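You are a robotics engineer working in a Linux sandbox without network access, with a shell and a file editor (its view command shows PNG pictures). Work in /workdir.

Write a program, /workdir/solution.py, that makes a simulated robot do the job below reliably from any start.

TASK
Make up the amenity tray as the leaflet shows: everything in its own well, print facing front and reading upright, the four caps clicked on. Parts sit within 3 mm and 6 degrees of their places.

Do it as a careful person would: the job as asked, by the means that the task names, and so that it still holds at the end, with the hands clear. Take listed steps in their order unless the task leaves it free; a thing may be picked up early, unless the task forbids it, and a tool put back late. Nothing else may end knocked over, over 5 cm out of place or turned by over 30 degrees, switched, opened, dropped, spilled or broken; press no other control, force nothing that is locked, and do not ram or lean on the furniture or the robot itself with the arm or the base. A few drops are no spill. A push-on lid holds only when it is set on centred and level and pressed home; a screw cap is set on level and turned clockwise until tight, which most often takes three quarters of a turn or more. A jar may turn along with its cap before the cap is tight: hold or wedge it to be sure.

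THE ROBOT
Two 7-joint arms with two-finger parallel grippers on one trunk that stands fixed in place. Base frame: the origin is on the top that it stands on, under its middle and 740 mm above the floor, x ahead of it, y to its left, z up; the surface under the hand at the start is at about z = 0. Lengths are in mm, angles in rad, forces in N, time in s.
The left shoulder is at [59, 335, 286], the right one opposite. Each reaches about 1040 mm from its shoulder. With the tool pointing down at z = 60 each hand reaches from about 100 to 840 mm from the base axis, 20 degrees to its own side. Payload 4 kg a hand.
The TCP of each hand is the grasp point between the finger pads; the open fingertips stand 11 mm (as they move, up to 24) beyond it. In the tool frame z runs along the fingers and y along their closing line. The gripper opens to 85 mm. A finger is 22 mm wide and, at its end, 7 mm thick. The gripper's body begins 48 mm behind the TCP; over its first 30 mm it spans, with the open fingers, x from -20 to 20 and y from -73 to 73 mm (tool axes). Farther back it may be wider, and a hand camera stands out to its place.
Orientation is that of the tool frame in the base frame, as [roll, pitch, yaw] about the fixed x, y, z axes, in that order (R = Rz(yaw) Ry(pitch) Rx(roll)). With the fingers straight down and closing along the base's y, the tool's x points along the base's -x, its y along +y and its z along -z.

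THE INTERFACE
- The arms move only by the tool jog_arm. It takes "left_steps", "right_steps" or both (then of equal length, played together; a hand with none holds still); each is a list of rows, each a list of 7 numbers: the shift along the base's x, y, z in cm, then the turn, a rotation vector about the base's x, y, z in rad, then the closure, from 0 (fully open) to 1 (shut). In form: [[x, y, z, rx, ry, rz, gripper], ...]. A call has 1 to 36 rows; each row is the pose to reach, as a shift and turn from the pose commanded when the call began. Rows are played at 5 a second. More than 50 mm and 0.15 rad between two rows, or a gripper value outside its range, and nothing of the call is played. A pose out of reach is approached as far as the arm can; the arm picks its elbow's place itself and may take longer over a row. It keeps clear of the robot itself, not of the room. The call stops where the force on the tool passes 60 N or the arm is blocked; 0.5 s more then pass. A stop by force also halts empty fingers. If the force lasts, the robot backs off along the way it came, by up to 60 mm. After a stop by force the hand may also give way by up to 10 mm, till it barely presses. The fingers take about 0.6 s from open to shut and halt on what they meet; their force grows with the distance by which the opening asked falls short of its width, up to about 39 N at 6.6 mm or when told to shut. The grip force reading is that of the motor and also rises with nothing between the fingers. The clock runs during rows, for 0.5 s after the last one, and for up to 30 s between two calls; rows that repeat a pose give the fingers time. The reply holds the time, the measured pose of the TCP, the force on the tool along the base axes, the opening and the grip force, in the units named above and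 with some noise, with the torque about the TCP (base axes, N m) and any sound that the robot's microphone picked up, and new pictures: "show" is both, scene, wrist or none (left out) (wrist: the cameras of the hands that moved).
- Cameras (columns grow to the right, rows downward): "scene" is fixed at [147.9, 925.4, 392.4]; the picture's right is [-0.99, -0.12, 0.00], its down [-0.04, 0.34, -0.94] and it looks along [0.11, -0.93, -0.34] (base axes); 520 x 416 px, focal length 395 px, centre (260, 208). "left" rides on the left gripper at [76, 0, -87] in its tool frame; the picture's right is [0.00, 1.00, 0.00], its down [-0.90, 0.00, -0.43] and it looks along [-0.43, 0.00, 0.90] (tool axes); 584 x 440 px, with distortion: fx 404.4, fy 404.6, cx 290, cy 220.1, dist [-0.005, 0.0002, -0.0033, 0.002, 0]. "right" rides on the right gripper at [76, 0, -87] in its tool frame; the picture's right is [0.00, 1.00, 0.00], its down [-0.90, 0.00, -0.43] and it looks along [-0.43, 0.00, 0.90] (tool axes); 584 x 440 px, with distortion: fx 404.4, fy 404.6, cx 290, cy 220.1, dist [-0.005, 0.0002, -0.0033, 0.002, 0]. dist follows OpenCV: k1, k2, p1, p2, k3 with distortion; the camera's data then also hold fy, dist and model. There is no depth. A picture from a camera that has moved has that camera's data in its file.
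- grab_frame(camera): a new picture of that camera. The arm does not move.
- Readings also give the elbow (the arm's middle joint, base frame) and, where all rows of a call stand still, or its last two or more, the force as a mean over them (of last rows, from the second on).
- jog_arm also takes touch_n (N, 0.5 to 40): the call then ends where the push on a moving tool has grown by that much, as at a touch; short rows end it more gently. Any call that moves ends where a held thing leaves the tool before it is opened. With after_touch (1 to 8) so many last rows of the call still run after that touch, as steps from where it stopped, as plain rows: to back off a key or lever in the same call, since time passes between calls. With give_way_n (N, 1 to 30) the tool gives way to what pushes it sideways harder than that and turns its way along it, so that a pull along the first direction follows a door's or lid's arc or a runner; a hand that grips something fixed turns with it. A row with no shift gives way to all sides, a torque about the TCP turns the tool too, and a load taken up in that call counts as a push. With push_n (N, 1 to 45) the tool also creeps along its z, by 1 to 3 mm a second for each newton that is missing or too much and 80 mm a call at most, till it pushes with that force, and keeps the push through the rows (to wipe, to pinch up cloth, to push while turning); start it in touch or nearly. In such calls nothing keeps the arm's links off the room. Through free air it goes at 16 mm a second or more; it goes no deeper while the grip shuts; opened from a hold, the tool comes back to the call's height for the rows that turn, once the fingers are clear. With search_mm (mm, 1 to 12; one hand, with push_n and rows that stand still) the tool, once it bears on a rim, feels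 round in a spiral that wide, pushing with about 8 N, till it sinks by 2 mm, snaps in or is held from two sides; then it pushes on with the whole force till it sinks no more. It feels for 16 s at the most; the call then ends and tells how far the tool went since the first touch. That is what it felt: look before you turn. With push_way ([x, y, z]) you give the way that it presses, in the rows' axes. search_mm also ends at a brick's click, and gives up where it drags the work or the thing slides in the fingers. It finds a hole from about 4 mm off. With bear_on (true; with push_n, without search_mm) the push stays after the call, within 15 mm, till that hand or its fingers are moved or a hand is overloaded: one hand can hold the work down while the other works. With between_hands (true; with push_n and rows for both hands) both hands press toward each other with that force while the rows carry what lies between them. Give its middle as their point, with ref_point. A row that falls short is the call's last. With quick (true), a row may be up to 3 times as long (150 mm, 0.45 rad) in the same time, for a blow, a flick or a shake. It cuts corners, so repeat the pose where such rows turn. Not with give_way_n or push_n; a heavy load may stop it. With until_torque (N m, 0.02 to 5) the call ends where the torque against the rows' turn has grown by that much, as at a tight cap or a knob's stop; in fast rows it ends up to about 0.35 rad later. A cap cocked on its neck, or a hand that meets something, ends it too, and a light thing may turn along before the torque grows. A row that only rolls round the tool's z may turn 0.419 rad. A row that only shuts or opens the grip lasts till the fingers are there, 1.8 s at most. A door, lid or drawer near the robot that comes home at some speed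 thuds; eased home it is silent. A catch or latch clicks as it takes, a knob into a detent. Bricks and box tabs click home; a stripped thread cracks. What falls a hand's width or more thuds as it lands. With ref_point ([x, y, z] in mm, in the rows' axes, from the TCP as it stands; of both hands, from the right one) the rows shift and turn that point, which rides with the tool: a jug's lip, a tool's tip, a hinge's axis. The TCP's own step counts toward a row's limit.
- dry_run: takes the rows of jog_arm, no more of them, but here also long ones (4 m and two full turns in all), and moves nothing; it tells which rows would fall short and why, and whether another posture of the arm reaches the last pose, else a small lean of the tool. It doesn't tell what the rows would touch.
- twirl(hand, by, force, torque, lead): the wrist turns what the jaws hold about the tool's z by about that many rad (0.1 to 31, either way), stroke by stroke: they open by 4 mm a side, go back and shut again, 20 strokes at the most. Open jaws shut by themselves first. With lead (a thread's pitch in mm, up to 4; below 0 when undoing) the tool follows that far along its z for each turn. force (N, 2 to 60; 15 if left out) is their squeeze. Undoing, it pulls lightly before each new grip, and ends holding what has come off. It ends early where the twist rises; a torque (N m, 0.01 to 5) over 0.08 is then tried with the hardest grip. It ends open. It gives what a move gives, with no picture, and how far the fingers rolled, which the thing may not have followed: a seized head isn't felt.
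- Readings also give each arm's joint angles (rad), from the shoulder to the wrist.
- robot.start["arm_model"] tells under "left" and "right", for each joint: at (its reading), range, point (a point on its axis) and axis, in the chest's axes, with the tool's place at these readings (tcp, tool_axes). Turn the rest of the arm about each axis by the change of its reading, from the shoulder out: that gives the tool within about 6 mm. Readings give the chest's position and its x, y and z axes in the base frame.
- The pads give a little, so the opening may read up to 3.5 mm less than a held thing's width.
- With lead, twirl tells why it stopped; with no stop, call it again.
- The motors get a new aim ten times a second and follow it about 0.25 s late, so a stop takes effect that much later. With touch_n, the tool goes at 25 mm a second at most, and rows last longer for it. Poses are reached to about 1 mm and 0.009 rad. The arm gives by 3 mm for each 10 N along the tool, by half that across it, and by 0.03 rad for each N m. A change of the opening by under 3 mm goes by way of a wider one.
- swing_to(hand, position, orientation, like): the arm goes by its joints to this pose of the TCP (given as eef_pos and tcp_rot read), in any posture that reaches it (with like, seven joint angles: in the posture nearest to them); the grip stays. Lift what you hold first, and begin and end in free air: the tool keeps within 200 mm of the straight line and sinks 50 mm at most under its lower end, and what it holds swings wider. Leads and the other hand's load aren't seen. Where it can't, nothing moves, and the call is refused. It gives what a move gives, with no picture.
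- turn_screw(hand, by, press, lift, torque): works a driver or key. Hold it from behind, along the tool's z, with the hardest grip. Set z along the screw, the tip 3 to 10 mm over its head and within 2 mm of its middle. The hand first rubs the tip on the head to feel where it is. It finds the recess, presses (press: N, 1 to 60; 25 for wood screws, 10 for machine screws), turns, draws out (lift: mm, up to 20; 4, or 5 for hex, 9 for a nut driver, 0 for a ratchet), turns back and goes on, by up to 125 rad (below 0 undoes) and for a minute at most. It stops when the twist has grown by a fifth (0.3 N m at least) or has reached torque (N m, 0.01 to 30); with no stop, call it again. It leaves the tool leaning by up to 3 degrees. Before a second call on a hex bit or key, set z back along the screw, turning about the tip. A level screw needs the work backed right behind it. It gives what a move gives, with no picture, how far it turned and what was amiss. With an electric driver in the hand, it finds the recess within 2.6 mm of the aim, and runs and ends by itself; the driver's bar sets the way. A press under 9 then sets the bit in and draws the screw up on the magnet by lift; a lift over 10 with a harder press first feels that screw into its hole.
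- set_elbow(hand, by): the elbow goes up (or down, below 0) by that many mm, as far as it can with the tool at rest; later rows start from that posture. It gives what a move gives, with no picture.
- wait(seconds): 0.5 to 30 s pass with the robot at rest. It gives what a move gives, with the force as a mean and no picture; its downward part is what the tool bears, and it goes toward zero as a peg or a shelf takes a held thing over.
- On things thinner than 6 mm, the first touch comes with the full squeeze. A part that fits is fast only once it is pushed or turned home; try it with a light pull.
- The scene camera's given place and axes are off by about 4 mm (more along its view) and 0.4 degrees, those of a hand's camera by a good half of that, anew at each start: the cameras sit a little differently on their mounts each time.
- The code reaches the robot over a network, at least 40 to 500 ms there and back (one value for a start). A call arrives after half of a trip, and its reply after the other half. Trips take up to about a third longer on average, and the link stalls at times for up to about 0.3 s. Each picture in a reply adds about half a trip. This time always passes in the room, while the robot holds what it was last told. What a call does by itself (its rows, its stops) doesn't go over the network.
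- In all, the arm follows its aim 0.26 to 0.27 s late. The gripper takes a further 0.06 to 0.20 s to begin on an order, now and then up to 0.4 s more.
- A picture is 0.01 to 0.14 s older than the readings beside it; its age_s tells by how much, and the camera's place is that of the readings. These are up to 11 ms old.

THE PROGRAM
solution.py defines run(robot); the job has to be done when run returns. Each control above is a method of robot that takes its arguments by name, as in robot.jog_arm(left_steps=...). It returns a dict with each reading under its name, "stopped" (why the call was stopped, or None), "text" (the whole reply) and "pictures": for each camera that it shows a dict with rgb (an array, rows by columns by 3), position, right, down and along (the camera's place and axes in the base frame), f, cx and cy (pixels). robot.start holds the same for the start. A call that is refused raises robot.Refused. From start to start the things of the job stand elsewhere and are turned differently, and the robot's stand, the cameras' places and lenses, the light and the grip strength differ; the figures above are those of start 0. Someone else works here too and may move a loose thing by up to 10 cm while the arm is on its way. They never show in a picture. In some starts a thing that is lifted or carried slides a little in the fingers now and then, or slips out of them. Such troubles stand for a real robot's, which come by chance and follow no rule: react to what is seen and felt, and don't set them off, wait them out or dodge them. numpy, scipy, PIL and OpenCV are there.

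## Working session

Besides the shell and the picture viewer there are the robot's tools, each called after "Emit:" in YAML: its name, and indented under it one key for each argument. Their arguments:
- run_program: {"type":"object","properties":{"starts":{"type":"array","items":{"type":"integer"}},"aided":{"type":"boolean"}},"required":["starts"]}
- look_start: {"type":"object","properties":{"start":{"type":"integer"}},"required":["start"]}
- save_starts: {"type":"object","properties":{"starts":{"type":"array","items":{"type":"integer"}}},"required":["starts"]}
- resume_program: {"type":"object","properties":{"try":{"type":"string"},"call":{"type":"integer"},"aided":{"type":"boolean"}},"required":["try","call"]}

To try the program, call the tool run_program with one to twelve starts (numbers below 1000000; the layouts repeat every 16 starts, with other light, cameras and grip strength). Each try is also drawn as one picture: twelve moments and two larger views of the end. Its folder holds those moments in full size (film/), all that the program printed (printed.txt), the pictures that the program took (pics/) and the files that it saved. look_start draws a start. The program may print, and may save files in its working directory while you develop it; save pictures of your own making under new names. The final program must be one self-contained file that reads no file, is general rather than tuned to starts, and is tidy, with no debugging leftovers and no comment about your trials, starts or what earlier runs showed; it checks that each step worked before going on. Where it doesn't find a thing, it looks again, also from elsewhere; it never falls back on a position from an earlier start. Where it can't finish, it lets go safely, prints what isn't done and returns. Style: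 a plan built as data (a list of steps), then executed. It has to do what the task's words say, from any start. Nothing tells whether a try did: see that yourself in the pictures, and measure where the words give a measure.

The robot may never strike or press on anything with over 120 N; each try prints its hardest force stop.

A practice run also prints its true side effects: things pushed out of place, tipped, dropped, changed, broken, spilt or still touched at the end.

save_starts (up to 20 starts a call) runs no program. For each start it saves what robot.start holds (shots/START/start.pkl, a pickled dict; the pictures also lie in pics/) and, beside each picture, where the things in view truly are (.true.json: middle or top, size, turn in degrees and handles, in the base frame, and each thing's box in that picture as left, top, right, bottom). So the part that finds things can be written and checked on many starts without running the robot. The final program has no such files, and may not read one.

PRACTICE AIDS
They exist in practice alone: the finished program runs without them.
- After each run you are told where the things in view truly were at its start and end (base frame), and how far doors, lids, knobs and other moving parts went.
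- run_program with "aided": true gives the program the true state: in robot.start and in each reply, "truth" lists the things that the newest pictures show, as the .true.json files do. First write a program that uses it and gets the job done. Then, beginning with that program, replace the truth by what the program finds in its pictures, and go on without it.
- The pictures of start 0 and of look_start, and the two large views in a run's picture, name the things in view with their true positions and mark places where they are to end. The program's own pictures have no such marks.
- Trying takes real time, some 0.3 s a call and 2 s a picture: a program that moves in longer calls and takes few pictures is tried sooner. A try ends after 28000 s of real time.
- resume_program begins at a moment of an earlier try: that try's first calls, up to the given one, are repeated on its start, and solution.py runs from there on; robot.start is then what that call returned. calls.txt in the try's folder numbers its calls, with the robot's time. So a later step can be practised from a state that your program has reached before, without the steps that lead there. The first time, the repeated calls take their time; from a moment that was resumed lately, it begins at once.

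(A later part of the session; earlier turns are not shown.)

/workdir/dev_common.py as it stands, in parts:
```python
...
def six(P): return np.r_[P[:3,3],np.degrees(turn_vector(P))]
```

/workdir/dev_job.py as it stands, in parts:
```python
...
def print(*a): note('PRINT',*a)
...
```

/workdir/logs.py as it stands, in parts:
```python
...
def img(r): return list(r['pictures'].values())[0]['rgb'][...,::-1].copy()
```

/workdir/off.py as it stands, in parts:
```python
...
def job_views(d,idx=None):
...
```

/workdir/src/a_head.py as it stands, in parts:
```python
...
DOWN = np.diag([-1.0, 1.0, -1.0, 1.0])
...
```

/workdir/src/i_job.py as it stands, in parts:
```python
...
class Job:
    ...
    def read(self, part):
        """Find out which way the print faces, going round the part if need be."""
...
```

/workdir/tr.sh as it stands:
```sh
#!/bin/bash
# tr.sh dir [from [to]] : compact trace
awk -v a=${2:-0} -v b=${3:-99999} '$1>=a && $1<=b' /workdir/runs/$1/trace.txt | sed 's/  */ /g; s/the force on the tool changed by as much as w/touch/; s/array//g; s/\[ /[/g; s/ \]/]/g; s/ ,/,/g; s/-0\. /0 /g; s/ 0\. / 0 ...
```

```bash
cd /workdir && for s in 3 5 9 10; do echo "#### $s"; ./tr.sh 011_start$s | grep -E "PRINT|SKIP|CRASH|UNWIND|dry no|survey|DROP at" | cut -c1-170; done
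```

```text
#### 3
 4 -1 UNWIND [-1.703, 0.515, -1.44, 1.564, 0.51, 1.513, 1.492] [-0.785, 0.175, 0.003, 1.59, 0.002, 1.377, 2.026] None
 42 13 UNWIND [-1.688, 0.682, -1.648, 1.559, 0.679, 1.634, 1.306] [-0.81, 0.176, -0.024, 1.587, 0.0, 1.379, 2.026] None
 52 17 survey [([0.84, -0.76, -3.51, 0.08, 0.09, -0.21]), ([-1.16, 0.34, -1.87, -0.02, -0.29, -0.24])] [268.76 -65.56 100.52] missing []
 83 27 PRINT shampoo: its print is not to the front
 86 27 UNWIND [-1.663, 0.789, -1.78, 1.566, 0.777, 1.721, 1.19] [-0.819, 0.175, -0.04, 1.592, 0.009, 1.374, 2.023] None
 110 32 UNWIND [1.342, -0.543, 1.585, 1.607, 0.543, 1.538, 1.459] [-0.749, 0.173, 0.047, 1.592, -0.007, 1.375, 2.044] None
 200 57 PRINT cap of the shampoo: DEV DROP row 9 of 18
 203 58 DROP at [285.22 -74.47 15.]
 211 62 SKIP KeyError()
 239 68 PRINT cap of the bath gel: DEV DROP row 5 of 20
 242 69 DROP at [341.48 272.09 15.]
 245 70 SKIP KeyError()
 258 72 PRINT cap of the body lotion: DEV DROP row 6 of 25
 261 73 DROP at [236.18 228.17 15.]
 264 74 SKIP KeyError()
 269 75 UNWIND [0.126, 0.288, 1.206, 1.62, -0.272, 1.422, 2.354] [-0.764, 0.176, 0.031, 1.587, -0.007, 1.384, 2.035] None
 357 96 PRINT white dental kit: DEV DROP row 6 of 31
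 360 97 DROP at [272.79 295.25 15.]
 369 101 SKIP KeyError()
 401 106 PRINT soap dish: it does not go in
 423 111 PRINT soap dish: the fingers did not get to it
 428 113 PRINT soap dish: it is no longer where it was
 461 118 PRINT soap dish: it does not go in
 498 129 PRINT shower cap box: it does not sit in its place
 530 142 PRINT shower cap box: it is nowhere to be seen
 536 143 UNWIND [-1.642, 0.826, -1.817, 1.553, 0.812, 1.765, 1.155] [-0.789, 0.178, 0.0, 1.587, 0.0, 1.381, 2.032] None
 543 145 UNWIND [-1.682, 0.654, -1.616, 1.553, 0.656, 1.614, 1.321] [-0.801, 0.176, -0.012, 1.588, 0.002, 1.377, 2.026] None
 565 155 PRINT shower cap box: it is nowhere to be seen
 597 168 PRINT shower cap box: it is nowhere to be seen
 633 179 UNWIND [-1.576, 0.949, -1.965, 1.571, 0.908, 1.892, 1.004] [-0.812, 0.178, -0.028, 1.588, 0.007, 1.377, 2.025] None
 633 179 PRINT Not done: cap of the shampoo, cap of the bath gel, cap of the body lotion, white dental kit, soap dish, yellow soap, shower cap box.
#### 5
 41 13 UNWIND [-1.534, 0.302, -0.991, 1.569, 0.253, 1.405, 1.763] [-0.805, 0.178, -0.021, 1.585, 0.007, 1.381, 2.025] None
 49 17 survey [([0.84, 1.52, 0.93, 0.04, -0.17, 0.16]), ([0.01, 0.43, -2.04, 0.11, 0.08, -0.2])] [320.67 -49.31 -89.97] missing []
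 93 29 PRINT conditioner: DEV DROP row 2 of 16
 96 30 DROP at [206.4 381.47 15.]
 105 34 SKIP KeyError()
 122 39 PRINT bath gel: DEV DROP row 7 of 28
 125 40 DROP at [408.23 291.21 15.]
 133 44 SKIP KeyError()
 149 48 UNWIND [-1.496, 1.075, -2.119, 1.573, 1.007, 2.051, 0.878] [-0.805, 0.175, -0.019, 1.592, 0.003, 1.374, 2.026] None
 159 51 PRINT cap of the shampoo: no hand can get at it
 159 51 PRINT cap of the shampoo: no hand can get at it
 159 51 PRINT cap of the shampoo: no hand can get at it
 159 51 PRINT cap of the shampoo: no hand can get at it
 193 58 PRINT welcome card: DEV DROP row 3 of 11
 196 59 DROP at [442.01 -116.08 15.]
 205 63 SKIP KeyError()
 231 69 PRINT right glass: DEV DROP row 3 of 12
 234 70 DROP at [421.54 -331. 15.]
 244 74 SKIP KeyError()
 261 77 PRINT blue dental kit: DEV DROP row 10 of 16
 264 78 DROP at [308.61 50.21 15.]
 272 82 SKIP KeyError()
 288 85 PRINT white dental kit: DEV DROP row 2 of 13
 291 86 DROP at [367. 214.35 15.]
 299 90 SKIP KeyError()
 310 92 PRINT soap dish: DEV DROP row 4 of 26
 313 93 DROP at [284.88 -325.93 15.]
 316 93 UNWIND [1.356, -0.654, 1.44, 1.621, 0.648, 1.609, 1.318] [-0.789, 0.176, 0.0, 1.588, 0.003, 1.379, 2.032] None
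 325 97 SKIP KeyError()
 339 100 PRINT shower cap box: DEV DROP row 1 of 23
 342 101 DROP at [138.6 -416.79 15.]
 352 105 SKIP KeyError()
 367 108 PRINT cotton pads box: DEV DROP row 5 of 15
 370 109 DROP at [214.13 -249.59 15.]
 381 112 UNWIND [-1.496, 1.084, -2.117, 1.567, 1.014, 2.051, 0.894] [-0.819, 0.178, -0.035, 1.585, 0.005, 1.381, 2.028] None
 383 113 SKIP KeyError()
 389 116 PRINT shampoo: its print is not to the front
 395 117 PRINT shampoo: the fingers did not get to it
 398 118 CRASH Traceback (most recent call last):
#### 9
 49 16 UNWIND [-1.696, 0.656, -1.614, 1.569, 0.648, 1.604, 1.333] [-0.803, 0.178, -0.021, 1.587, 0.007, 1.382, 2.025] None
 51 17 survey [([-0.01, -0.2, 0.42, -0.06, -0.08, -0.06]), ([1., -0.13, -4.22, 0.17, 0.27, 0.14])] [275.82 -83.12 -100.43] missing []
 163 48 PRINT cap of the shampoo: DEV DROP row 10 of 28
 166 49 DROP at [343.56 200.91 15.]
 171 50 UNWIND [-1.651, 0.82, -1.808, 1.562, 0.799, 1.752, 1.159] [-0.817, 0.178, -0.033, 1.587, 0.005, 1.381, 2.025] None
 177 53 SKIP KeyError()
 186 55 PRINT cap of the conditioner: the fingers closed to 0.2 mm
 191 57 PRINT cap of the conditioner: it is no longer where it was
 202 59 PRINT cap of the conditioner: DEV DROP row 3 of 24
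 205 60 DROP at [447.81 284.4 15.]
 212 62 UNWIND [-1.646, 0.414, -1.239, 1.56, 0.384, 1.454, 1.63] [-0.801, 0.178, -0.016, 1.587, 0.003, 1.381, 2.032] None
 216 64 SKIP KeyError()
 247 70 PRINT cap of the body lotion: DEV DROP row 8 of 15
 250 71 DROP at [365.31 19.43 15.]
 253 72 SKIP KeyError()
 269 75 PRINT welcome card: DEV DROP row 3 of 10
 272 76 DROP at [375.69 -132.24 15.]
 281 80 SKIP KeyError()
 335 91 PRINT blue dental kit: DEV DROP row 15 of 25
 338 92 DROP at [344.64 72.55 15.]
 347 96 SKIP KeyError()
 377 103 PRINT soap dish: DEV DROP row 16 of 26
 380 104 DROP at [223.27 -181.55 15.]
 389 108 SKIP KeyError()
 392 108 UNWIND [1.581, -1.077, 0.991, 1.609, 0.983, 2.053, 0.892] [-0.771, 0.175, 0.023, 1.59, -0.005, 1.377, 2.037] None
 407 112 PRINT shower cap box: DEV DROP row 9 of 27
 410 113 DROP at [414.84 -510.55 15.]
 416 114 UNWIND [-0.084, 0.216, 0.881, 1.614, -0.169, 1.391, 2.227] [-0.778, 0.178, 0.012, 1.587, -0.003, 1.382, 2.032] None
 423 117 SKIP KeyError()
 444 123 CRASH Traceback (most recent call last):
#### 10
 42 13 UNWIND [-1.648, 0.817, -1.817, 1.56, 0.803, 1.756, 1.161] [-0.812, 0.176, -0.026, 1.588, 0.002, 1.379, 2.03] None
 47 15 dry no [0.976, 0.916, -0.393, 0.962, 0.319, 1.323, -1.162] nt 4 at its end (1 is at the shoulder); short by 13.0 mm and 0.017 rad; no clear posture reaches the las
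 48 15 dry no [0.976, 0.916, -0.393, 0.962, 0.319, 1.323, -1.162] nt 4 at its end (1 is at the shoulder); short by 13.0 mm and 0.017 rad; no clear posture reaches the las
 49 15 dry no [0.976, 0.916, -0.393, 0.962, 0.319, 1.323, -1.162] nt 4 at its end (1 is at the shoulder); short by 12.0 mm and 0.017 rad; no clear posture reaches the las
 50 15 dry no [0.976, 0.916, -0.393, 0.962, 0.319, 1.323, -1.162] nt 4 at its end (1 is at the shoulder); short by 13.0 mm and 0.017 rad; no clear posture reaches the las
 51 15 dry no [0.976, 0.916, -0.393, 0.962, 0.319, 1.323, -1.162] oint 4 at its end (1 is at the shoulder); short by 14.0 mm and 0.0 rad; no clear posture reaches the las
 54 15 dry no [-0.67, 0.168, 0.117, 1.597, -0.014, 1.377, 2.028] joint 4 at its end (1 is at the shoulder); short by 7.0 mm and 0.0 rad; no clear posture reaches the last
 55 15 dry no [-0.67, 0.168, 0.117, 1.597, -0.014, 1.377, 2.028] joint 4 at its end (1 is at the shoulder); short by 8.0 mm and 0.0 rad; no clear posture reaches the last
 56 15 dry no [-0.67, 0.168, 0.117, 1.597, -0.014, 1.377, 2.028] joint 4 at its end (1 is at the shoulder); short by 8.0 mm and 0.0 rad; no clear posture reaches the last
 57 15 dry no [-0.67, 0.168, 0.117, 1.597, -0.014, 1.377, 2.028] joint 4 at its end (1 is at the shoulder); short by 7.0 mm and 0.0 rad; no clear posture reaches the last
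 59 16 PRINT Stopped: the arm fell short
 59 16 PRINT Not done: shampoo, conditioner, bath gel, body lotion, cap of the shampoo, cap of the conditioner, cap of the bath gel, cap of the body lotion, welcome card,
```

```bash
cd /workdir && for s in 11 13 14 15; do echo "#### $s"; ./tr.sh 011_start$s | grep -E "PRINT|CRASH|dry no|survey" | grep -v "DEV DROP" | cut -c1-170; done; echo; tail -15 runs/011_start10/calls.txt | cut -c1-400; ./tr.sh 011_start10 | tail -8
```

```text
#### 11
 51 17 survey [([-2.02, -0.76, 1.37, 0.18, 0.14, -0.03]), ([0.76, -1.11, 2.72, -0., 0.07, -0.21])] [247.95 -158.28 -89.2] missing []
 187 54 PRINT cap of the conditioner: the fingers closed to 0.2 mm
 194 56 PRINT cap of the conditioner: it is no longer where it was
 368 101 PRINT soap dish: -0.03647058823529403 is not a number from 0 to 1
 383 107 CRASH Traceback (most recent call last):
#### 13
 51 17 survey [([1.61, -1.21, -2.58, 0.05, -0.19, 0.33]), ([0.5, -0.38, -2.39, -0.09, 0.01, 0.14])] [319.97 52.14 -89.17] missing []
 436 122 PRINT Not done: shampoo, cap of the shampoo, cap of the conditioner, cap of the bath gel, cap of the body lotion, left glass, blue dental kit, yellow soap, cotto
#### 14
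 49 17 survey [([0.51, -2.76, 4.3, -0., -0.03, -0.24]), ([1.67, 0.4, 3.48, 0.18, -0.05, 0.05])] [350.57 -81.71 -84.9] missing []
 394 112 PRINT body lotion: it does not sit in its place
 426 125 PRINT body lotion: it is nowhere to be seen
 459 138 PRINT body lotion: it is nowhere to be seen
 492 151 PRINT body lotion: it is nowhere to be seen
 494 151 PRINT Not done: shampoo, conditioner, bath gel, body lotion, cap of the shampoo, cap of the conditioner, cap of the bath gel, left glass, blue dental kit.
#### 15
 51 17 survey [([-0.46, 0.85, 0.21, 0.05, 0.03, 0.13]), ([-0.71, 3.78, 0.8, -0.08, 0.3, 0.])] [260.15 -201.6 -90.45] missing []
 175 55 PRINT body lotion: its print is not to the front
 347 103 CRASH Traceback (most recent call last):

45 88.1 s dry_run
46 90.7 s jog_arm
47 91.0 s dry_run
48 91.2 s dry_run
49 91.3 s dry_run
50 91.5 s dry_run
51 91.7 s dry_run
52 91.8 s dry_run
53 97.5 s jog_arm
54 97.7 s dry_run
55 97.9 s dry_run
56 98.1 s dry_run
57 98.2 s dry_run
58 98.4 s dry_run
59 105.2 s jog_arm
 51 15 dry no [0.976, 0.916, -0.393, 0.962, 0.319, 1.323, -1.162] oint 4 at its end (1 is at the shoulder); short by 14.0 mm and 0.0 rad; no clear posture reaches the last pose from here; it does with
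 54 15 dry no [-0.67, 0.168, 0.117, 1.597, -0.014, 1.377, 2.028] joint 4 at its end (1 is at the shoulder); short by 7.0 mm and 0.0 rad; no clear posture reaches the last pose from here; it does with 
 55 15 dry no [-0.67, 0.168, 0.117, 1.597, -0.014, 1.377, 2.028] joint 4 at its end (1 is at the shoulder); short by 8.0 mm and 0.0 rad; no clear posture reaches the last pose from here; it does with 
 56 15 dry no [-0.67, 0.168, 0.117, 1.597, -0.014, 1.377, 2.028] joint 4 at its end (1 is at the shoulder); short by 8.0 mm and 0.0 rad; no clear posture reaches the last pose from here; it does with 
 57 15 dry no [-0.67, 0.168, 0.117, 1.597, -0.014, 1.377, 2.028] joint 4 at its end (1 is at the shoulder); short by 7.0 mm and 0.0 rad; no clear posture reaches the last pose from here; it does with 
 59 16 move {'show': 'wrist'} [284. -349. 156.5 -0.48 0.15 91.82] w 85.10 the arm fell short 
 59 16 PRINT Stopped: the arm fell short
 59 16 PRINT Not done: shampoo, conditioner, bath gel, body lotion, cap of the shampoo, cap of the conditioner, cap of the bath gel, cap of the body lotion, welcome card, left glass, right glass, blue
```

```bash
cd /workdir && ./tr.sh 011_start3 52 112 | cut -c1-170; ./tr.sh 011_start3 369 500 | cut -c1-170
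```

```text
 52 17 tray [1.4 1.37 -0.32] 0.97
 52 17 survey [([0.84, -0.76, -3.51, 0.08, 0.09, -0.21]), ([-1.16, 0.34, -1.87, -0.02, -0.29, -0.24])] [268.76 -65.56 100.52] missing []
 52 17 ===== shampoo t=114.5
 56 18 sight3.0 [272.12 459.19 0 0 0 0.] moved [0.69 0.33 0.] mark 1.29 sup 0.90 TRUE-EST [0.9 -1.2 0.] yaw 166.0 tilt 0
 56 18 print [0. 0 -26.] 0.05 TRUE-EST [0.9 -1.2 0.] yaw -168.0 tilt 0
 58 19 sight3.0 [271.28 457.81 0 0 0 120.] moved [-0.77 1.42 0.] mark 1.34 sup 0.94 TRUE-EST [1.7 0.2 0.] yaw 46.0 tilt 0
 58 19 print [0. 0 48.] 0.76 TRUE-EST [1.7 0.2 0.] yaw -2.0 tilt 0
 60 20 sight3.0 [271.9 457.55 0 0 0 168.] moved [-0.66 0.13 0.] mark 1.29 sup 0.90 TRUE-EST [1.1 0.5 0.] yaw -2.0 tilt 0
 60 20 print [0. 0 -2.] 0.73 TRUE-EST [1.1 0.5 0.] yaw 0.0 tilt 0
 60 20 hold ('left', 30, ([272., 461., 53., -12., -12., -88.]), ([246., -242., 59., -20., -5., -153.]))
 62 21 sight3.0 [272.16 457.65 0 0 0 166.] moved [-0.23 -0.17 0.] mark 1.30 sup 0.91 TRUE-EST [0.8 0.3 0.] yaw 0.0 tilt 0
 68 22 sight1.5 [272.48 456.89 0 0 0 166.] moved [-0.49 0.66 0.] mark 1.19 sup 0.83 TRUE-EST [0.5 1.1 0.] yaw 0.0 tilt 0
 72 23 load [0.25 0.4 -0.73 0.03 0.01 -0.] sup 0.68 w 29.70 TRUE-EST [1.4 0 -0.8] yaw 2.8 tilt 1
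 72 23 tray [-0.77 -0.13 -0.11] 0.95
 74 23 move {'touch_n': 3} [0.31 -0.53 1.26 0.05 -0.08 0.29] w 29.70 touch 
 77 24 check
 77 24 tray [0.02 -0.16 0.07] 0.96
 77 24 sight1.0 [243.27 -243.17 6. 0 0 100.47] moved [0.73 -0.36 0.] mark 1.31 sup 0.92 TRUE-EST [1.7 0.2 0.] yaw 3.5 tilt 0
 77 24 print [0. 0 3.5] 0.66 TRUE-EST [1.7 0.2 0.] yaw 0.0 tilt 0
 79 25 tray [0.24 -0.2 0.03] 0.99
 79 25 sight1.0 [243.31 -242.71 6. 0 0 100.5] moved [0.98 -0.2 0.] mark 1.31 sup 0.92 TRUE-EST [1.7 -0.3 0.] yaw 3.5 tilt 0
 79 25 print [0. 0 3.5] 0.64 TRUE-EST [1.7 -0.3 0.] yaw -0.0 tilt 0
 81 26 tray [0.06 0.4 -0.01] 0.98
 81 26 sight1.0 [242.81 -243.02 6. 0 0 100.49] moved [0.7 -0.07 0.] mark 1.28 sup 0.90 TRUE-EST [2.2 0 0.] yaw 3.5 tilt 0
 81 26 print [0. 0 3.] 0.68 TRUE-EST [2.2 0 0.] yaw 0.5 tilt 0
 83 27 tray [0.16 0.13 0.02] 0.97
 83 27 sight1.0 [242.72 -242.62 6. 0 0 100.51] moved [0.97 -0.13 0.] mark 1.33 sup 0.93 TRUE-EST [2.3 -0.4 0.] yaw 3.5 tilt 0
 83 27 print [0. 0 4.] 0.62 TRUE-EST [2.3 -0.4 0.] yaw -0.5 tilt 0
 83 27 PRINT shampoo: its print is not to the front
 83 27 hold ('right', 30, ([246., -241., 59., -20., -5., -150.]), ([246., -242., 59., -20., -5., -153.]))
 86 27 UNWIND [-1.663, 0.789, -1.78, 1.566, 0.777, 1.721, 1.19] [-0.819, 0.175, -0.04, 1.592, 0.009, 1.374, 2.023] None
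 88 28 sight3.0 [245.45 -243.49 6. 0 0 104.01] moved [-1.51 -2.44 0.] mark 1.33 sup 0.93 TRUE-EST [-0.5 0.5 0.] yaw -0.0 tilt 0
 92 29 sight1.5 [245.04 -243.91 6. 0 0 104.01] moved [-0.3 0.5 0.] mark 1.25 sup 0.87 TRUE-EST [0 0.9 0.] yaw -0.0 tilt 0
 96 30 load [-0.73 0.99 0.72 1.29 0.25 -0.] sup 0.80 w 29.50 TRUE-EST [-0.3 0.1 -0.6] yaw -1.0 tilt 0
 96 30 tray [0.02 0.36 -0.06] 0.93
 102 30 move {'touch_n': 3} [0.5 0.42 0.93 -0.19 0.24 -0.19] w 29.50 touch 
 105 31 check
 105 31 tray [0.3 -0.2 0.04] 0.94
 105 31 sight1.0 [245.3 -243.8 6. 0 0 100.82] moved [0.41 -0.29 0.] mark 1.35 sup 0.95 TRUE-EST [-1.3 0.8 0.] yaw -0.8 tilt 0
 105 31 print [0. 0 -1.5] 0.54 TRUE-EST [-1.3 0.8 0.] yaw 0.7 tilt 0
 105 31 ===== conditioner t=225.6
 107 32 sight3.0 [320.3 232.88 0 0 0 0.] moved [1.97 -0.45 0.] mark 1.15 sup 0.80 TRUE-EST [-0.3 1.1 0.] yaw 115.0 tilt 0
 107 32 print [0. 0 27.5] 0.04 TRUE-EST [-0.3 1.1 0.] yaw 87.5 tilt 0
 110 32 UNWIND [1.342, -0.543, 1.585, 1.607, 0.543, 1.538, 1.459] [-0.749, 0.173, 0.047, 1.592, -0.007, 1.375, 2.044] None
 112 33 sight3.0 [318.36 234.08 0 0 0 120.] moved [2.01 1.08 0.] mark 1.16 sup 0.81 TRUE-EST [1.6 -0.1 0.] yaw -5.0 tilt 0
 112 33 print [0. 0 -5.] 0.58 TRUE-EST [1.6 -0.1 0.] yaw 0.0 tilt 0
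 112 33 hold ('left', 30, ([318., 234., 54., -0., -0., -95.]), ([234., -198., 60., -0., -0., -109.]))
 369 101 SKIP KeyError()
 369 101 ===== soap dish t=820.5
 369 101 hold ('right', 56, ([379., -414., 34., -0., -0., -164.]), ([300., -4., 40., -0., -0., -170.]))
 373 102 sight3.0 [379.67 -413.79 0 0 0 -74.43] moved [0.28 0.31 -0.05] mark 1.62 sup 0.81 TRUE-EST [-0.7 0.8 0.2] yaw 179.4 tilt 0
 376 103 sight1.5 [380.06 -413.79 0 0 0 -74.43] moved [0.1 0.37 0.] mark 1.58 sup 0.79 TRUE-EST [-1.1 0.8 0.2] yaw 179.4 tilt 0
 380 104 load [-0.57 -0.05 -0.01 0.37 0.02 -0.] sup 0.81 w 56.20 TRUE-EST [-0.2 0.2 0.1] yaw -0.1 tilt 0
 380 104 tray [-0.25 0.52 -0.04] 0.86
 383 104 move {'touch_n': 3} [-0.06 -0.9 15.08 -0.03 -0.19 0.28] w 56.20 touch 
 384 104 move {'push_n': 8, 'search_mm': 3} [-3.18 -0.87 14.98 -0.32 -0.19 -0.93] w 56.20 
 387 105 load [-0.22 0.04 -0.28 -0.1 0.02 0.03] sup 0.84 w 56.20 TRUE-EST [-0.6 0.8 0.1] yaw 0.2 tilt 0
 387 105 tray [-0.01 0.02 0.] 0.87
 389 105 move {'touch_n': 3} [0.2 -0.33 14.7 -0.25 -0.06 -0.04] w 56.20 touch 
 390 105 move {'push_n': 8, 'search_mm': 3} [-2.31 0.03 14.6 -0.54 -0.45 -0.9] w 56.20 
 393 106 load [-0.06 0.05 0.09 0.14 0.02 0.] sup 0.80 w 56.20 TRUE-EST [-1. 0.6 0.1] yaw -0.0 tilt 0
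 393 106 tray [0. 0.02 -0.02] 0.86
 399 106 move {'touch_n': 3} [-0.41 0.08 14.59 0.12 -0.21 0.1] w 56.20 touch 
 400 106 move {'push_n': 8, 'search_mm': 3} [-3.02 0.38 14.69 -0.63 -0.55 -0.87] w 56.20 
 401 106 PRINT soap dish: it does not go in
 403 107 load [1.24 0.53 -0.67 0.43 0.01 -0.03] sup 0.68 w 56.20 TRUE-EST [-0.1 0.1 0.7] yaw -0.1 tilt 1
 409 107 move {'touch_n': 3} [-412.88 -98.71 -6.38 -0.12 -0.31 -100.83] w 56.20 touch 
 415 109 tray [0.51 0.06 -0.01] 0.96
 419 110 sight3.0 [476.44 -392.4 0 0 0 0.2] moved [0.44 -0.4 0.2] mark 1.76 sup 0.88 TRUE-EST [-0.4 0.4 0.2] yaw -0.2 tilt 0
 419 110 hold ('right', 56, ([476., -392., 34., -0., 0., 90.]), ([301., -5., 40., 0., 0., 11.]))
 421 111 sight3.0 [476.58 -392.78 0 0 0 0.26] moved [0.14 -0.38 0.07] mark 1.64 sup 0.82 TRUE-EST [-0.6 0.8 0.2] yaw -0.3 tilt 0
 423 111 move {'touch_n': 5} [475.8 -394.2 41.6 0.07 0.25 90.22] w 72.40 touch 
 423 111 PRINT soap dish: the fingers did not get to it
 426 112 hold ('right', 56, ([477., -401., 35., 24., -23., 88.]), ([310., -3., 41., -44., -4., -164.]))
 428 113 sight3.0 [472.54 -394.23 0 0 0 -0.75] moved [-4.04 -1.43 -1.02] mark 0.00 sup 0.12 TRUE-EST [49.5 -42.8 0.2] yaw 0.8 tilt 0
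 428 113 sight [523.2 -438.32 0 0 0 -179.59] moved [1.82 8.26 0.41] mark 1.46 sup 0.73 TRUE-EST [-1.2 1.3 0.2] yaw 179.6 tilt 0
 428 113 sight [523.2 -438.33 0 0 0 -179.59] moved [1.52 -5.02 0.41] mark 1.46 sup 0.73 TRUE-EST [-1.2 1.3 0.2] yaw 179.6 tilt 0
 428 113 sight [523.26 -416.43 0 0 0 -179.79] moved [2.1 1.66 0.21] mark 1.06 sup 0.53 TRUE-EST [-1.3 -20.6 0.2] yaw 179.8 tilt 0
 428 113 PRINT soap dish: it is no longer where it was
 428 113 hold ('right', 56, ([523., -430., 35., -23., -24., -87.]), ([310., -3., 41., -44., -4., -164.]))
 431 114 sight3.0 [522.81 -437.03 0 0 0 0.33] moved [-0.38 1.3 -0.08] mark 1.94 sup 0.97 TRUE-EST [-0.8 0 0.2] yaw -0.3 tilt 0
 436 115 sight1.5 [522.89 -437.05 0 0 0 0.29] moved [0.08 -0.02 -0.04] mark 1.36 sup 0.68 TRUE-EST [-0.9 0.1 0.2] yaw -0.3 tilt 0
 440 116 load [-0.56 -0.46 -3.66 -1.82 0 -0.04] sup 0.59 w 56.10 TRUE-EST [-0.9 0.5 0.] yaw -179.8 tilt 2
 440 116 tray [-0.42 -0.71 0.17] 0.86
 445 116 move {'touch_n': 3} [0.33 -1.15 15.59 -0.16 0.17 0.37] w 56.10 touch 
 446 116 move {'push_n': 8, 'search_mm': 3} [0.28 -4.46 15.2 -0.1 -0.28 -0.88] w 56.10 
 449 117 load [-0.22 0.17 -0.03 -0.08 0.02 0.02] sup 0.74 w 56.10 TRUE-EST [-1.1 0.8 -0.1] yaw 179.9 tilt 0
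 449 117 tray [-0.03 0.12 -0.04] 0.84
 452 117 move {'touch_n': 3} [-0.7 0.2 15.3 -0.01 0.1 0.09] w 56.10 touch 
 453 117 move {'push_n': 8, 'search_mm': 3} [-0.34 -3.43 15.3 -0.01 -0.3 -1.07] w 56.10 
 456 118 load [-0.08 0.24 -0.03 0.12 0.02 0.05] sup 0.74 w 56.10 TRUE-EST [-0.2 0.7 -0.2] yaw -179.9 tilt 0
 456 118 tray [-0.12 0.03 -0.02] 0.90
 459 118 move {'touch_n': 3} [0.51 0.14 15.27 0.12 -0.14 0.] w 56.10 touch 
 460 118 move {'push_n': 8, 'search_mm': 3} [0.71 -3.18 15.17 0.11 -0.38 -1.06] w 56.10 
 461 118 PRINT soap dish: it does not go in
 463 119 load [0.37 -0.99 0.7 -1.94 -0.04 -0.] sup 0.49 w 56.10 TRUE-EST [0.5 1.1 -0.4] yaw 180.0 tilt 0
 465 119 move {'touch_n': 3} [278.4 -231.68 -3.81 0.14 -0.15 -100.78] w 56.10 touch 
 471 121 tray [0.48 0.97 -0.12] 0.95
 471 121 ===== shower cap box t=1105.8
 473 122 sight3.0 [290.97 -386.62 0 0 0 -133.3] moved [0.56 -0.11 1.33] mark 1.61 sup 1.00 TRUE-EST [-1. -0.4 0.] yaw -0.7 tilt 0
 473 122 print [0. 0 0.] 0.70 TRUE-EST [-1. -0.4 0.] yaw -0.7 tilt 0
 473 122 hold ('right', 52, ([293., -389., 52., 18., -7., 136.]), ([256., 84., 58., 1., -15., 11.]))
 476 123 sight3.0 [291.12 -387.15 0 0 0 -133.12] moved [0.28 0.47 0.18] mark 1.61 sup 1.00 TRUE-EST [-1.1 0.2 0.] yaw -0.9 tilt 0
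 479 124 sight1.5 [291.1 -387.23 0 0 0 -133.28] moved [0.07 0.04 -0.16] mark 1.61 sup 1.00 TRUE-EST [-1.1 0.2 0.] yaw -0.7 tilt 0
 484 125 load [0.04 0.7 -3.46 0.97 0 0.] sup 0.45 w 51.60 TRUE-EST [1.8 0.8 -0.5] yaw 0.3 tilt 1
 484 125 tray [-0.4 -0.45 0.] 1.00
 487 125 move {'touch_n': 3} [1.04 0.12 12.29 -0.11 -0.2 -0.16] w 51.60 touch 
 488 125 move {'push_n': 8, 'search_mm': 3} [-0.26 1.01 -0.13 -1.32 -0.09 0.44] w 51.10 it sank and bears again, or is held from two 
 491 126 check
 494 127 tray [0.15 -0.88 0.06] 0.93
 494 127 sight1.0 [261.01 84.38 6. 0 0 101.13] moved [0.23 -0.22 0.27] mark 0.58 sup 0.45 TRUE-EST [-14. -3.4 -1.] yaw -0.1 tilt 49
 496 128 tray [0.19 0.34 0.03] 0.92
 496 128 sight1.0 [260.53 83.19 6. 0 0 100.26] moved [-1.04 0.07 -0.62] mark 0.64 sup 0.56 TRUE-EST [-13.5 -2.2 -1.] yaw 0.7 tilt 49
 498 129 tray [-0.17 -0.07 -0.03] 0.94
 498 129 sight1.0 [260.87 83.63 6. 0 0 101.15] moved [-0.5 -0.2 0.29] mark 0.69 sup 0.59 TRUE-EST [-13.9 -2.6 -1.] yaw -0.1 tilt 49
 498 129 PRINT shower cap box: it does not sit in its place
```

```bash
cd /workdir && cat logs.py mont.py; cat > /tmp/a.py <<'E'
exec(open('/workdir/off.py').read())
vs=job_views('runs/011_start3',[124,125,126,127])
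ims=[img(v.r) for v in vs.values()]
cv2.imwrite('v/a.png',np.vstack([np.hstack(ims[:2]),np.hstack(ims[2:])]))
for v in vs.values():
    print(v.i,[t for t in v.truth if 'shower' in t['name']][0], v.opening, six(v.tool@DOWN))
E
python3 /tmp/a.py | cut -c1-420; sed -n 484,494p runs/011_start3/calls.txt
```

```text
import pickle,cv2,glob
def load(d):
    log=pickle.load(open(d+'/log.pkl','rb'))
    for r in log:
        for p in r['pictures'].values(): p['rgb']=cv2.imdecode(p['rgb'],1)
    return log
def img(r): return list(r['pictures'].values())[0]['rgb'][...,::-1].copy()
import sys,cv2,numpy as np
def mont(files,out,cols=3,scale=1.0):
    ims=[cv2.imread(f) if isinstance(f,str) else f for f in files]
    ims=[cv2.resize(i,None,fx=scale,fy=scale,interpolation=cv2.INTER_CUBIC if scale>1 else cv2.INTER_AREA) for i in ims]
    h=max(i.shape[0] for i in ims);w=max(i.shape[1] for i in ims)
    rows=(len(ims)+cols-1)//cols
    M=np.zeros((rows*h,cols*w,3),np.uint8)
    for k,i in enumerate(ims):
        M[k//cols*h:k//cols*h+i.shape[0],k%cols*w:k%cols*w+i.shape[1]]=i
    cv2.imwrite(out,M)
if __name__=='__main__':
    mont(sys.argv[4:],sys.argv[1],int(sys.argv[2]),float(sys.argv[3]))
124 {'name': 'shower cap box', 'centre': [290.0, -387.0, 28.0], 'size': [52.0, 20.0, 56.0], 'yaw': -134.0, 'tilt': 0, 'foot_top_z': [0.0, 56.0]} 68.8 [ 293.   -389.2    52.7    17.77   -6.95  135.63]
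125 {'name': 'shower cap box', 'centre': [259.0, 83.0, 56.0], 'size': [52.0, 20.0, 56.0], 'yaw': 101.0, 'tilt': 1, 'foot_top_z': [27.0, 84.0]} 51.6 [254.8   81.6   84.7    1.68 -14.71  10.56]
126 {'name': 'shower cap box', 'centre': [247.0, 81.0, 33.0], 'size': [52.0, 20.0, 56.0], 'yaw': 101.0, 'tilt': 49, 'foot_top_z': [7.0, 59.0]} 85.0 [233.6   78.3  133.7    1.77 -17.12  11.14]
127 {'name': 'shower cap box', 'centre': [247.0, 81.0, 33.0], 'size': [52.0, 20.0, 56.0], 'yaw': 101.0, 'tilt': 49, 'foot_top_z': [7.0, 59.0]} 85.0 [ 330.6    96.6   168.4   -28.61   -3.01 -166.83]
484 1141.3 s jog_arm
485 1142.7 s jog_arm
486 1143.9 s jog_arm
487 1145.6 s jog_arm
488 1152.0 s jog_arm
489 1153.4 s jog_arm
490 1155.1 s jog_arm
491 1156.9 s jog_arm
492 1157.5 s dry_run
493 1163.8 s jog_arm
494 1165.4 s jog_arm
```

View /workdir/v/a.png

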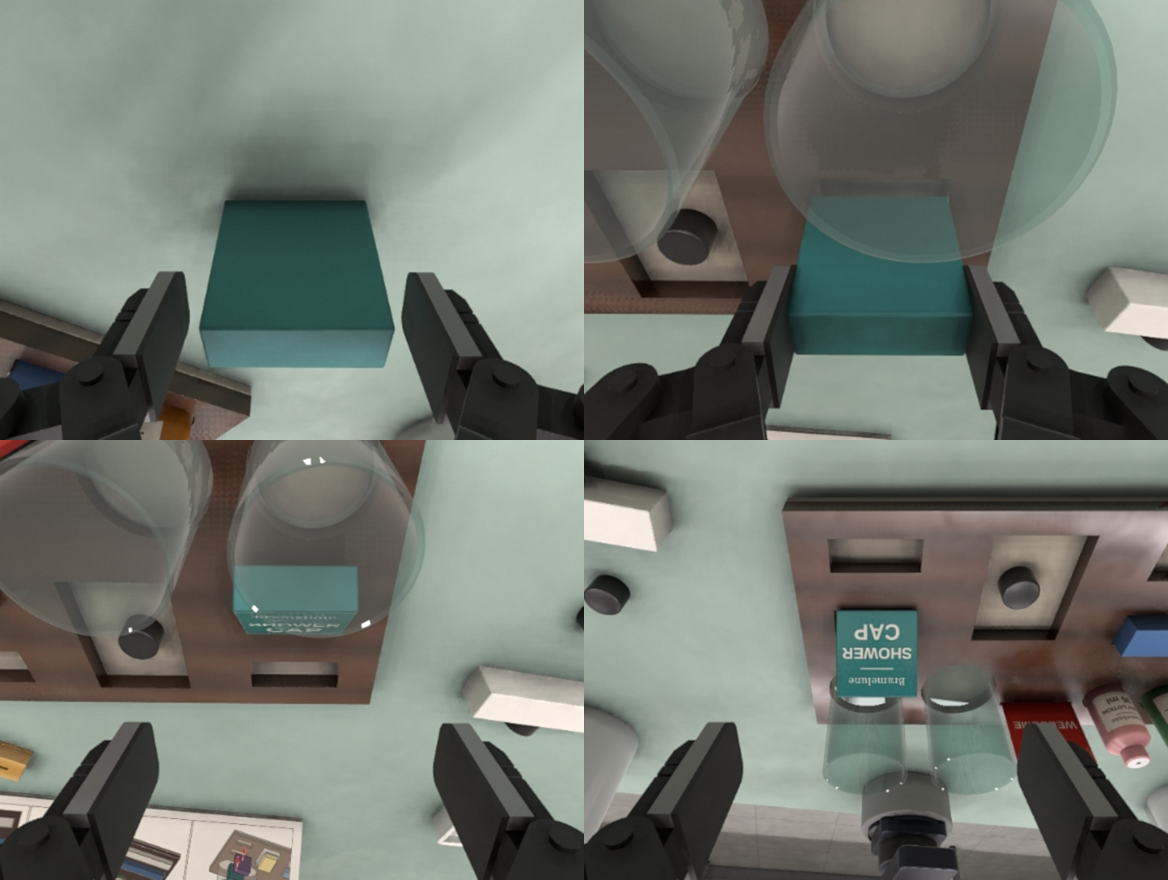

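```bash
cd /workdir && cat > /tmp/b.py <<'E'
import glob,re
from collections import Counter
n=Counter();m=Counter()
for d in sorted(glob.glob('runs/01[01]_*')):
    part=None
    L=open(d+'/trace.txt').read().split('\n')
    for i,l in enumerate(L):
        if '=====' in l: part=l.split('===== ')[1].split(' t=')[0]; k='cap' if part.startswith('cap') else part.split()[-1]; k='bottle' if k in('shampoo','conditioner','gel','lotion') else k
        if "'touch_n': 3" in l: n[k]+=1
        if 'search_mm' in l and "'push_n': 8" in l:
            m[k]+=1
            ld=[x for x in L[:i] if ' load ' in x][-1]
            if not (d.endswith('011_start3') and k=='dish'): print(d[5:],part,re.sub(' +',' ',L[i-1].split('}')[-1][:48]),'->',re.sub(' +',' ',l.split('}')[1][:80]),re.sub(' +',' ',ld[ld.index('sup'):]))
print(n,m)
E
python3 /tmp/b.py | cut -c1-250
```

```text
010_start0 cap of the conditioner  ->  [ 0.56 0.07 -0.7 0.08 -0.04 0.09] w 22.80 it sank and bears again, or is he sup 0.60 w 22.80 TRUE-EST [ -7.2 44. -22.9] yaw -153.3 tilt 0
010_start0 welcome card  ->  [ 0.52 0.18 1.41 -0.37 -0.33 -0.03] w 3.00 it sank and bears again, or is hel sup 1.00 w 3.00 TRUE-EST [-0.9 0.1 -1. ] yaw 0.3 tilt 0
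010_start0 right glass  ->  [-1.37 -0.85 0.42 -1.29 -0.98 2.71] w 55.60 it sank and bears again, or is he sup 0.83 w 55.60 TRUE-EST [-1.1 0.5 -0.3] yaw -121.2 tilt 0
010_start0 blue dental kit  ->  [-1.6 -1.57 1.09 0.2 -1.48 0.06] w 22.00 it sank and bears again, or is he sup 0.64 w 22.60 TRUE-EST [ 0.8 -1.2 2.7] yaw -0.3 tilt 2
010_start0 cotton pads box  ->  [-2.3 -0.22 0.77 -0.3 0.44 0.08] w 17.00 it sank and bears again, or is he sup 0.54 w 17.00 TRUE-EST [ 1.1 -0.9 -0.2] yaw 0.8 tilt 0
010_start2 cap of the conditioner  ->  [ 1.9 1.05 0.11 -0.25 0.03 0.17] w 22.70 it sank and bears again, or is he sup 0.90 w 22.70 TRUE-EST [-0.1 -0.1 -0.1] yaw 80.8 tilt 0
010_start2 white dental kit  ->  [-2.53 -1.06 -3.28 0.08 -0.42 0.58] w 23.60 {'clock': 685.2, ' first touch': sup 0.99 w 23.60 TRUE-EST [ 0.2 -1.1 2.1] yaw -0.3 tilt 0
010_start4 body lotion  ->  [-0.97 0.48 -0.05 -0.11 0.19 3.92] w 30.00 {'clock': 378.2, ' first touch': sup 0.82 w 30.00 TRUE-EST [-0.2 0. -0.7] yaw 0.1 tilt 0
010_start4 white dental kit  ->  [-1. -0.48 -2.18 0.32 -0.3 -0.04] w 23.50 it sank and bears again, or is he sup 0.99 w 23.50 TRUE-EST [-0.3 -0.2 1.9] yaw -0.2 tilt 0
010_start4 soap dish  ->  [ 0.99 0.71 -0.26 0.01 -0.08 -0.35] w 55.80 it sank and bears again, or is he sup 0.85 w 55.80 TRUE-EST [-0.5 0.9 0.8] yaw -0.2 tilt 0
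010_start5 cap of the conditioner  ->  [ 0.25 -0.48 0.04 0.16 0.12 0.01] w 22.70 it sank and bears again, or is he sup 0.73 w 22.70 TRUE-EST [-33.8 275.5 -92.8] yaw -176.1 tilt 0
010_start5 cap of the body lotion  ->  [ 1.45 -1.17 0.49 -0.31 0.09 -0.25] w 22.90 it sank and bears again, or is he sup 0.54 w 22.90 TRUE-EST [ 0. 1.1 -0.7] yaw 36.6 tilt 0
010_start5 welcome card  ->  [-1.24 0.2 -0.49 0.5 -0.01 0.64] w 2.80 it sank and bears again, or is hel sup 1.00 w 2.80 TRUE-EST [0.2 0.3 0.5] yaw -0.0 tilt 0
010_start5 white dental kit  ->  [-0.73 -2.47 -6.25 0.32 -0.24 -0.27] w 21.10 {'clock': 619.4, ' first touch': sup 0.93 w 21.70 TRUE-EST [ 0.3 -0.5 5.9] yaw 0.1 tilt 0
010_start5 soap dish  ->  [ 0.13 -3.52 2.02 -0.99 0.02 -0.15] w 56.00 it sank and bears again, or is he sup 0.52 w 56.00 TRUE-EST [ 1.9 0.2 -2.1] yaw 179.7 tilt 0
010_start6 cap of the body lotion  ->  [-0.26 -1.17 -0.35 -0.09 0.33 0.18] w 22.80 it sank and bears again, or is he sup 0.96 w 22.80 TRUE-EST [ 2.4 94.7 -22.2] yaw -29.8 tilt 0
010_start6 welcome card  ->  [-0.11 -0.47 2.71 1.32 -0. -0.45] w 2.80 it sank and bears again, or is hel sup 0.80 w 2.80 TRUE-EST [ 0.4 -0.6 -2.1] yaw -0.4 tilt 0
010_start7 welcome card  ->  [ 0.95 -0.45 0.27 1.63 -0.11 -0.02] w 2.60 it sank and bears again, or is hel sup 1.00 w 2.60 TRUE-EST [ 1.3 -0.1 -0.5] yaw 0.5 tilt 0
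010_start7 soap dish  ->  [ 0.17 -0.29 -0.21 0.1 0.04 0.33] w 56.20 it sank and bears again, or is he sup 0.72 w 56.20 TRUE-EST [1. 0.3 0.7] yaw 179.6 tilt 0
010_start8 body lotion  ->  [ 0.36 0.97 0.08 0.09 0.71 -0.03] w 29.60 it sank and bears again, or is he sup 0.77 w 29.60 TRUE-EST [ 0.8 -0.3 -0.3] yaw -0.2 tilt 0
010_start8 cap of the shampoo  ->  [-0.18 0.74 -1.61 -0.19 0.17 0.14] w 22.90 it sank and bears again, or is he sup 0.80 w 22.90 TRUE-EST [-199.9 117.1 -86.4] yaw -29.5 tilt 0
010_start8 cap of the conditioner  ->  [-1.35 0.74 0.49 -0.09 -0.07 -0.18] w 21.90 it sank and bears again, or is he sup 0.80 w 21.90 TRUE-EST [ 0.3 0.3 -0.4] yaw 75.0 tilt 0
010_start8 welcome card  ->  [ 0.4 -0.22 0.19 1.09 0.2 -0.08] w 2.80 it sank and bears again, or is hel sup 0.87 w 2.80 TRUE-EST [-0.7 0.8 -0.7] yaw -0.2 tilt 0
010_start8 blue dental kit  ->  [ 0.67 -0.98 -2.19 -0.2 -0.07 -0.14] w 23.80 it sank and bears again, or is he sup 0.94 w 23.80 TRUE-EST [ 0.8 -1. 2. ] yaw -0.1 tilt 0
011_start11 cap of the shampoo  [ 0.74 0.26 8.4 -0.25 -0.13 -0.06] w 22.80 t ->  [-0.33 0.69 -0.2 -0.41 0.03 0. ] w 22.80 it sank and bears again, or is he sup 0.95 w 22.80 TRUE-EST [-81.8 175.5 -93.3] yaw 146.4 tilt 0
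011_start13 conditioner  [ 0.37 1.08 5.88 -0.3 0.14 0.11] w 30.20 t ->  [ 0.61 0.62 2.2 -0.42 1.23 1.15] w 30.20 it sank and bears again, or is he sup 0.72 w 30.20 TRUE-EST [ 0.4 -0.5 -1.7] yaw 2.2 tilt 1
011_start14 white dental kit  [-0.24 -0.12 5.93 0.21 0.12 0.07] w 23.70 t ->  [ 1.63 -1.23 -2.2 0.21 0. -0.5 ] w 23.70 it sank and bears again, or is he sup 0.76 w 23.70 TRUE-EST [0.1 0.4 0.8] yaw -0.2 tilt 0
011_start3 shower cap box  [ 1.04 0.12 12.29 -0.11 -0.2 -0.16] w 51.60 t ->  [-0.26 1.01 -0.13 -1.32 -0.09 0.44] w 51.10 it sank and bears again, or is he sup 0.45 w 51.60 TRUE-EST [ 1.8 0.8 -0.5] yaw 0.3 tilt 1
Counter({'bottle': 45, 'cap': 32, 'glass': 23, 'dish': 17, 'kit': 15, 'box': 15, 'card': 10, 'soap': 7}) Counter({'dish': 9, 'cap': 8, 'kit': 6, 'card': 5, 'bottle': 3, 'box': 2, 'glass': 1})
```

```bash
cd /workdir && ./tr.sh 011_start5 49 75 | cut -c1-150;./tr.sh 011_start5 383 398 | cut -c1-150; echo; ./tr.sh 011_start14 385 394 | cut -c1-150; echo; ./tr.sh 011_start15 150 175 | grep -v tray | cut -c1-150; grep -h LANDED runs/011_start5/trace.txt | head -2
```

```text
 49 17 tray [-0.75 1.28 -0.12] 0.94
 49 17 survey [([0.84, 1.52, 0.93, 0.04, -0.17, 0.16]), ([0.01, 0.43, -2.04, 0.11, 0.08, -0.2])] [320.67 -49.31 -89.97] missing []
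 49 17 ===== shampoo t=101.0
 52 18 sight3.0 [670.88 280.75 0 0 0 -120.] moved [0.12 1.07 0.] mark 1.34 sup 0.94 TRUE-EST [-0.9 0.2 0.] yaw 62.0 tilt 0
 52 18 print [0. 0 59.] 0.77 TRUE-EST [-0.9 0.2 0.] yaw 3.0 tilt 0
 55 19 sight3.0 [670.93 281.14 0 0 0 -61.] moved [-0.31 0.23 0.] mark 1.32 sup 0.92 TRUE-EST [-0.9 -0.1 0.] yaw 3.0 tilt 0
 55 19 print [0. 0 2.5] 0.80 TRUE-EST [-0.9 -0.1 0.] yaw 0.5 tilt 0
 55 19 hold ('left', 30, ([671., 281., 54., -0., -0., -134.]), ([379., 121., 60., -0., -0., -165.]))
 58 20 sight3.0 [670.03 281.02 0 0 0 -58.5] moved [-0.37 -0.83 0.] mark 1.31 sup 0.92 TRUE-EST [0 0 0.] yaw 0.5 tilt 0
 62 21 sight1.5 [669.49 280.78 0 0 0 -58.5] moved [-0.08 -0.59 0.] mark 1.12 sup 0.79 TRUE-EST [0.5 0.2 0.] yaw 0.5 tilt 0
 66 22 load [-0.06 -0.58 0.23 -0.19 -0.09 0.] sup 0.89 w 29.70 TRUE-EST [-0.5 -0.3 -0.6] yaw 0.9 tilt 0
 66 22 tray [0.28 -0.39 -0.03] 0.91
 69 22 move {'touch_n': 3} [1.13 -0.75 0.22 -0.05 0.04 0.19] w 29.70 touch 
 72 23 check
 75 24 tray [-0.32 0.57 0.01] 0.93
 75 24 sight1.0 [378.92 119.69 6. 0 0 -89.99] moved [1.05 0.09 0.] mark 1.28 sup 0.90 TRUE-EST [-0.9 -0.7 0.] yaw 1.0 tilt 0
 75 24 print [0. 0 1.5] 0.67 TRUE-EST [-0.9 -0.7 0.] yaw -0.5 tilt 0
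 75 24 ===== conditioner t=172.9
 383 113 SKIP KeyError()
 383 113 ===== shampoo t=888.6
 383 113 check
 385 114 tray [0.16 0.04 0.01] 0.82
 385 114 sight1.0 [376.64 118.92 6. 0 0 -89.83] moved [0.96 -0.05 0.] mark 1.27 sup 0.89 TRUE-EST [1.4 0.1 0.] yaw 0.8 tilt 0
 385 114 print [0. 0 57.5] 0.57 TRUE-EST [1.4 0.1 0.] yaw -56.7 tilt 0
 387 115 tray [0.27 0.5 -0.05] 0.82
 387 115 sight1.0 [377.38 118.81 6. 0 0 -89.88] moved [0.74 0.04 0.] mark 1.28 sup 0.90 TRUE-EST [0.6 0.2 0.] yaw 0.9 tilt 0
 387 115 print [0. 0 50.5] 0.56 TRUE-EST [0.6 0.2 0.] yaw -49.6 tilt 0
 389 116 tray [-0.11 0.14 -0.01] 0.83
 389 116 sight1.0 [377.29 118.68 6. 0 0 -89.89] moved [0.97 -0.22 0.] mark 1.29 sup 0.90 TRUE-EST [0.7 0.3 0.] yaw 0.9 tilt 0
 389 116 print [0. 0 51.5] 0.58 TRUE-EST [0.7 0.3 0.] yaw -50.6 tilt 0
 389 116 PRINT shampoo: its print is not to the front
 389 116 hold ('left', 30, ([377., 119., 60., 0., 0., 67.]), ([378., 120., 60., 0., 0., 15.]))
 393 117 sight3.0 [378.22 120.31 6. 0 0 -38.39] moved [-0.29 1.86 0.] mark 1.34 sup 0.94 TRUE-EST [-0.2 -1.3 0.] yaw -50.6 tilt 0
 395 117 move {'touch_n': 5} [379.4 120.8 65.2 -0.15 0.05 66.5] w 46.10 touch 
 395 117 PRINT shampoo: the fingers did not get to it
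 398 118 CRASH Traceback (most recent call last):

 388 109 tray [-0.03 -0.41 -0.01] 0.80
 388 109 sight1.0 [295.58 -237.63 6. 0 0 -83.53] moved [-0.25 0.59 1.11] mark 1.41 sup 0.87 TRUE-EST [-0.6 -0.4 0.] yaw -1.5 tilt 0
 388 109 print [0. 0 0.] 0.55 TRUE-EST [-0.6 -0.4 0.] yaw -1.5 tilt 0
 388 109 ===== body lotion t=824.1
 388 109 check
 390 110 tray [0.72 0.77 -0.02] 0.80
 390 110 sight1.0 [404.44 -45.59 6. 0 0 -84.66] moved [-0.03 0.13 0.] mark 1.35 sup 0.94 TRUE-EST [0.6 -0.4 0.] yaw -0.3 tilt 0
 390 110 print [0. 0 44.] 0.15 TRUE-EST [0.6 -0.4 0.] yaw -44.3 tilt 0
 392 111 tray [-0.45 0.03 0.05] 0.78
 392 111 sight1.0 [404.49 -44.95 6. 0 0 -84.62] moved [-0.16 0.24 0.] mark 1.32 sup 0.92 TRUE-EST [0.5 -1.1 0.] yaw -0.4 tilt 0
 392 111 print [0. 0 45.5] 0.25 TRUE-EST [0.5 -1.1 0.] yaw -45.9 tilt 0
 394 112 tray [-0.22 -0.03 -0.03] 0.82
 394 112 sight1.0 [404.27 -45. 6. 0 0 -84.65] moved [0.06 0.03 0.] mark 1.21 sup 0.85 TRUE-EST [0.7 -1. 0.] yaw -0.4 tilt 0
 394 112 print [0. 0 44.] 0.10 TRUE-EST [0.7 -1. 0.] yaw -44.4 tilt 0
 394 112 PRINT body lotion: it does not sit in its place

 151 47 sight3.0 [227.4 365.83 0 0 0 0.] moved [0.29 1.01 0.] mark 1.28 sup 0.90 TRUE-EST [-0.4 -1.8 0.] yaw -48.0 tilt 0
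 151 47 print [0. 0 -49.5] 0.72 TRUE-EST [-0.4 -1.8 0.] yaw 1.5 tilt 0
 153 48 sight3.0 [227.54 364.82 0 0 0 -49.5] moved [0.86 -0.55 0.] mark 1.29 sup 0.90 TRUE-EST [-0.5 -0.8 0.] yaw 1.5 tilt 0
 153 48 print [0. 0 2.] 0.51 TRUE-EST [-0.5 -0.8 0.] yaw -0.5 tilt 0
 153 48 hold ('left', 30, ([230., 367., 53., -6., 14., 42.]), ([322., -170., 59., 0., 15., -0.]))
 155 49 sight3.0 [227.53 365.31 0 0 0 -47.5] moved [-0.37 0.33 0.] mark 1.40 sup 0.98 TRUE-EST [-0.5 -1.3 0.] yaw -0.5 tilt 0
 159 50 sight1.5 [227.79 365.78 0 0 0 -47.5] moved [-0.17 0.51 0.] mark 1.18 sup 0.82 TRUE-EST [-0.8 -1.8 0.] yaw -0.5 tilt 0
 163 51 load [-0.74 0.03 0.27 -0.29 -0.02 0.] sup 0.91 w 29.30 TRUE-EST [-1. -0.4 -0.5] yaw -6.5 tilt 0
 166 51 move {'touch_n': 3} [0.14 -0.75 0.56 -0.12 -0.1 -0.08] w 29.30 touch 
 169 52 check
 171 53 sight1.0 [318.32 -169.84 6. 0 0 -90.46] moved [-0.08 -0.41 0.] mark 1.30 sup 0.91 TRUE-EST [-1.3 -1.2 0.] yaw -6.5 tilt 0
 171 53 print [0. 0 -5.5] 0.74 TRUE-EST [-1.3 -1.2 0.] yaw -1.0 tilt 0
 173 54 sight1.0 [318.28 -169.87 6. 0 0 -90.49] moved [-0.12 -0.45 0.] mark 1.24 sup 0.87 TRUE-EST [-1.3 -1.1 0.] yaw -6.5 tilt 0
 173 54 print [0. 0 -6.5] 0.73 TRUE-EST [-1.3 -1.1 0.] yaw -0.0 tilt 0
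 175 55 sight1.0 [317.97 -170.18 6. 0 0 -90.49] moved [0.15 -0.49 0.] mark 1.24 sup 0.87 TRUE-EST [-1. -0.8 0.] yaw -6.5 tilt 0
 175 55 print [0. 0 -6.5] 0.73 TRUE-EST [-1. -0.8 0.] yaw -0.0 tilt 0
 175 55 PRINT body lotion: its print is not to the front
 175 55 hold ('right', 30, ([318., -170., 60., 0., 0., -22.]), ([318., -170., 60., 0., 0., -15.]))
  98  31 LANDED {'name': 'little conditioner bottle', 'centre': [213.0, 475.0, 15.0], 'size': [30.0, 30.0, 72.0], 'yaw': 136.0, 'tilt': 90, 'foot_top_z': [-2.0, 33.0]}
 127  41 LANDED {'name': 'little bath gel bottle', 'centre': [353.0, 315.0, 15.0], 'size': [30.0, 30.0, 72.0], 'yaw': 95.0, 'tilt': 90, 'foot_top_z': [-6.0, 36.0]}
```

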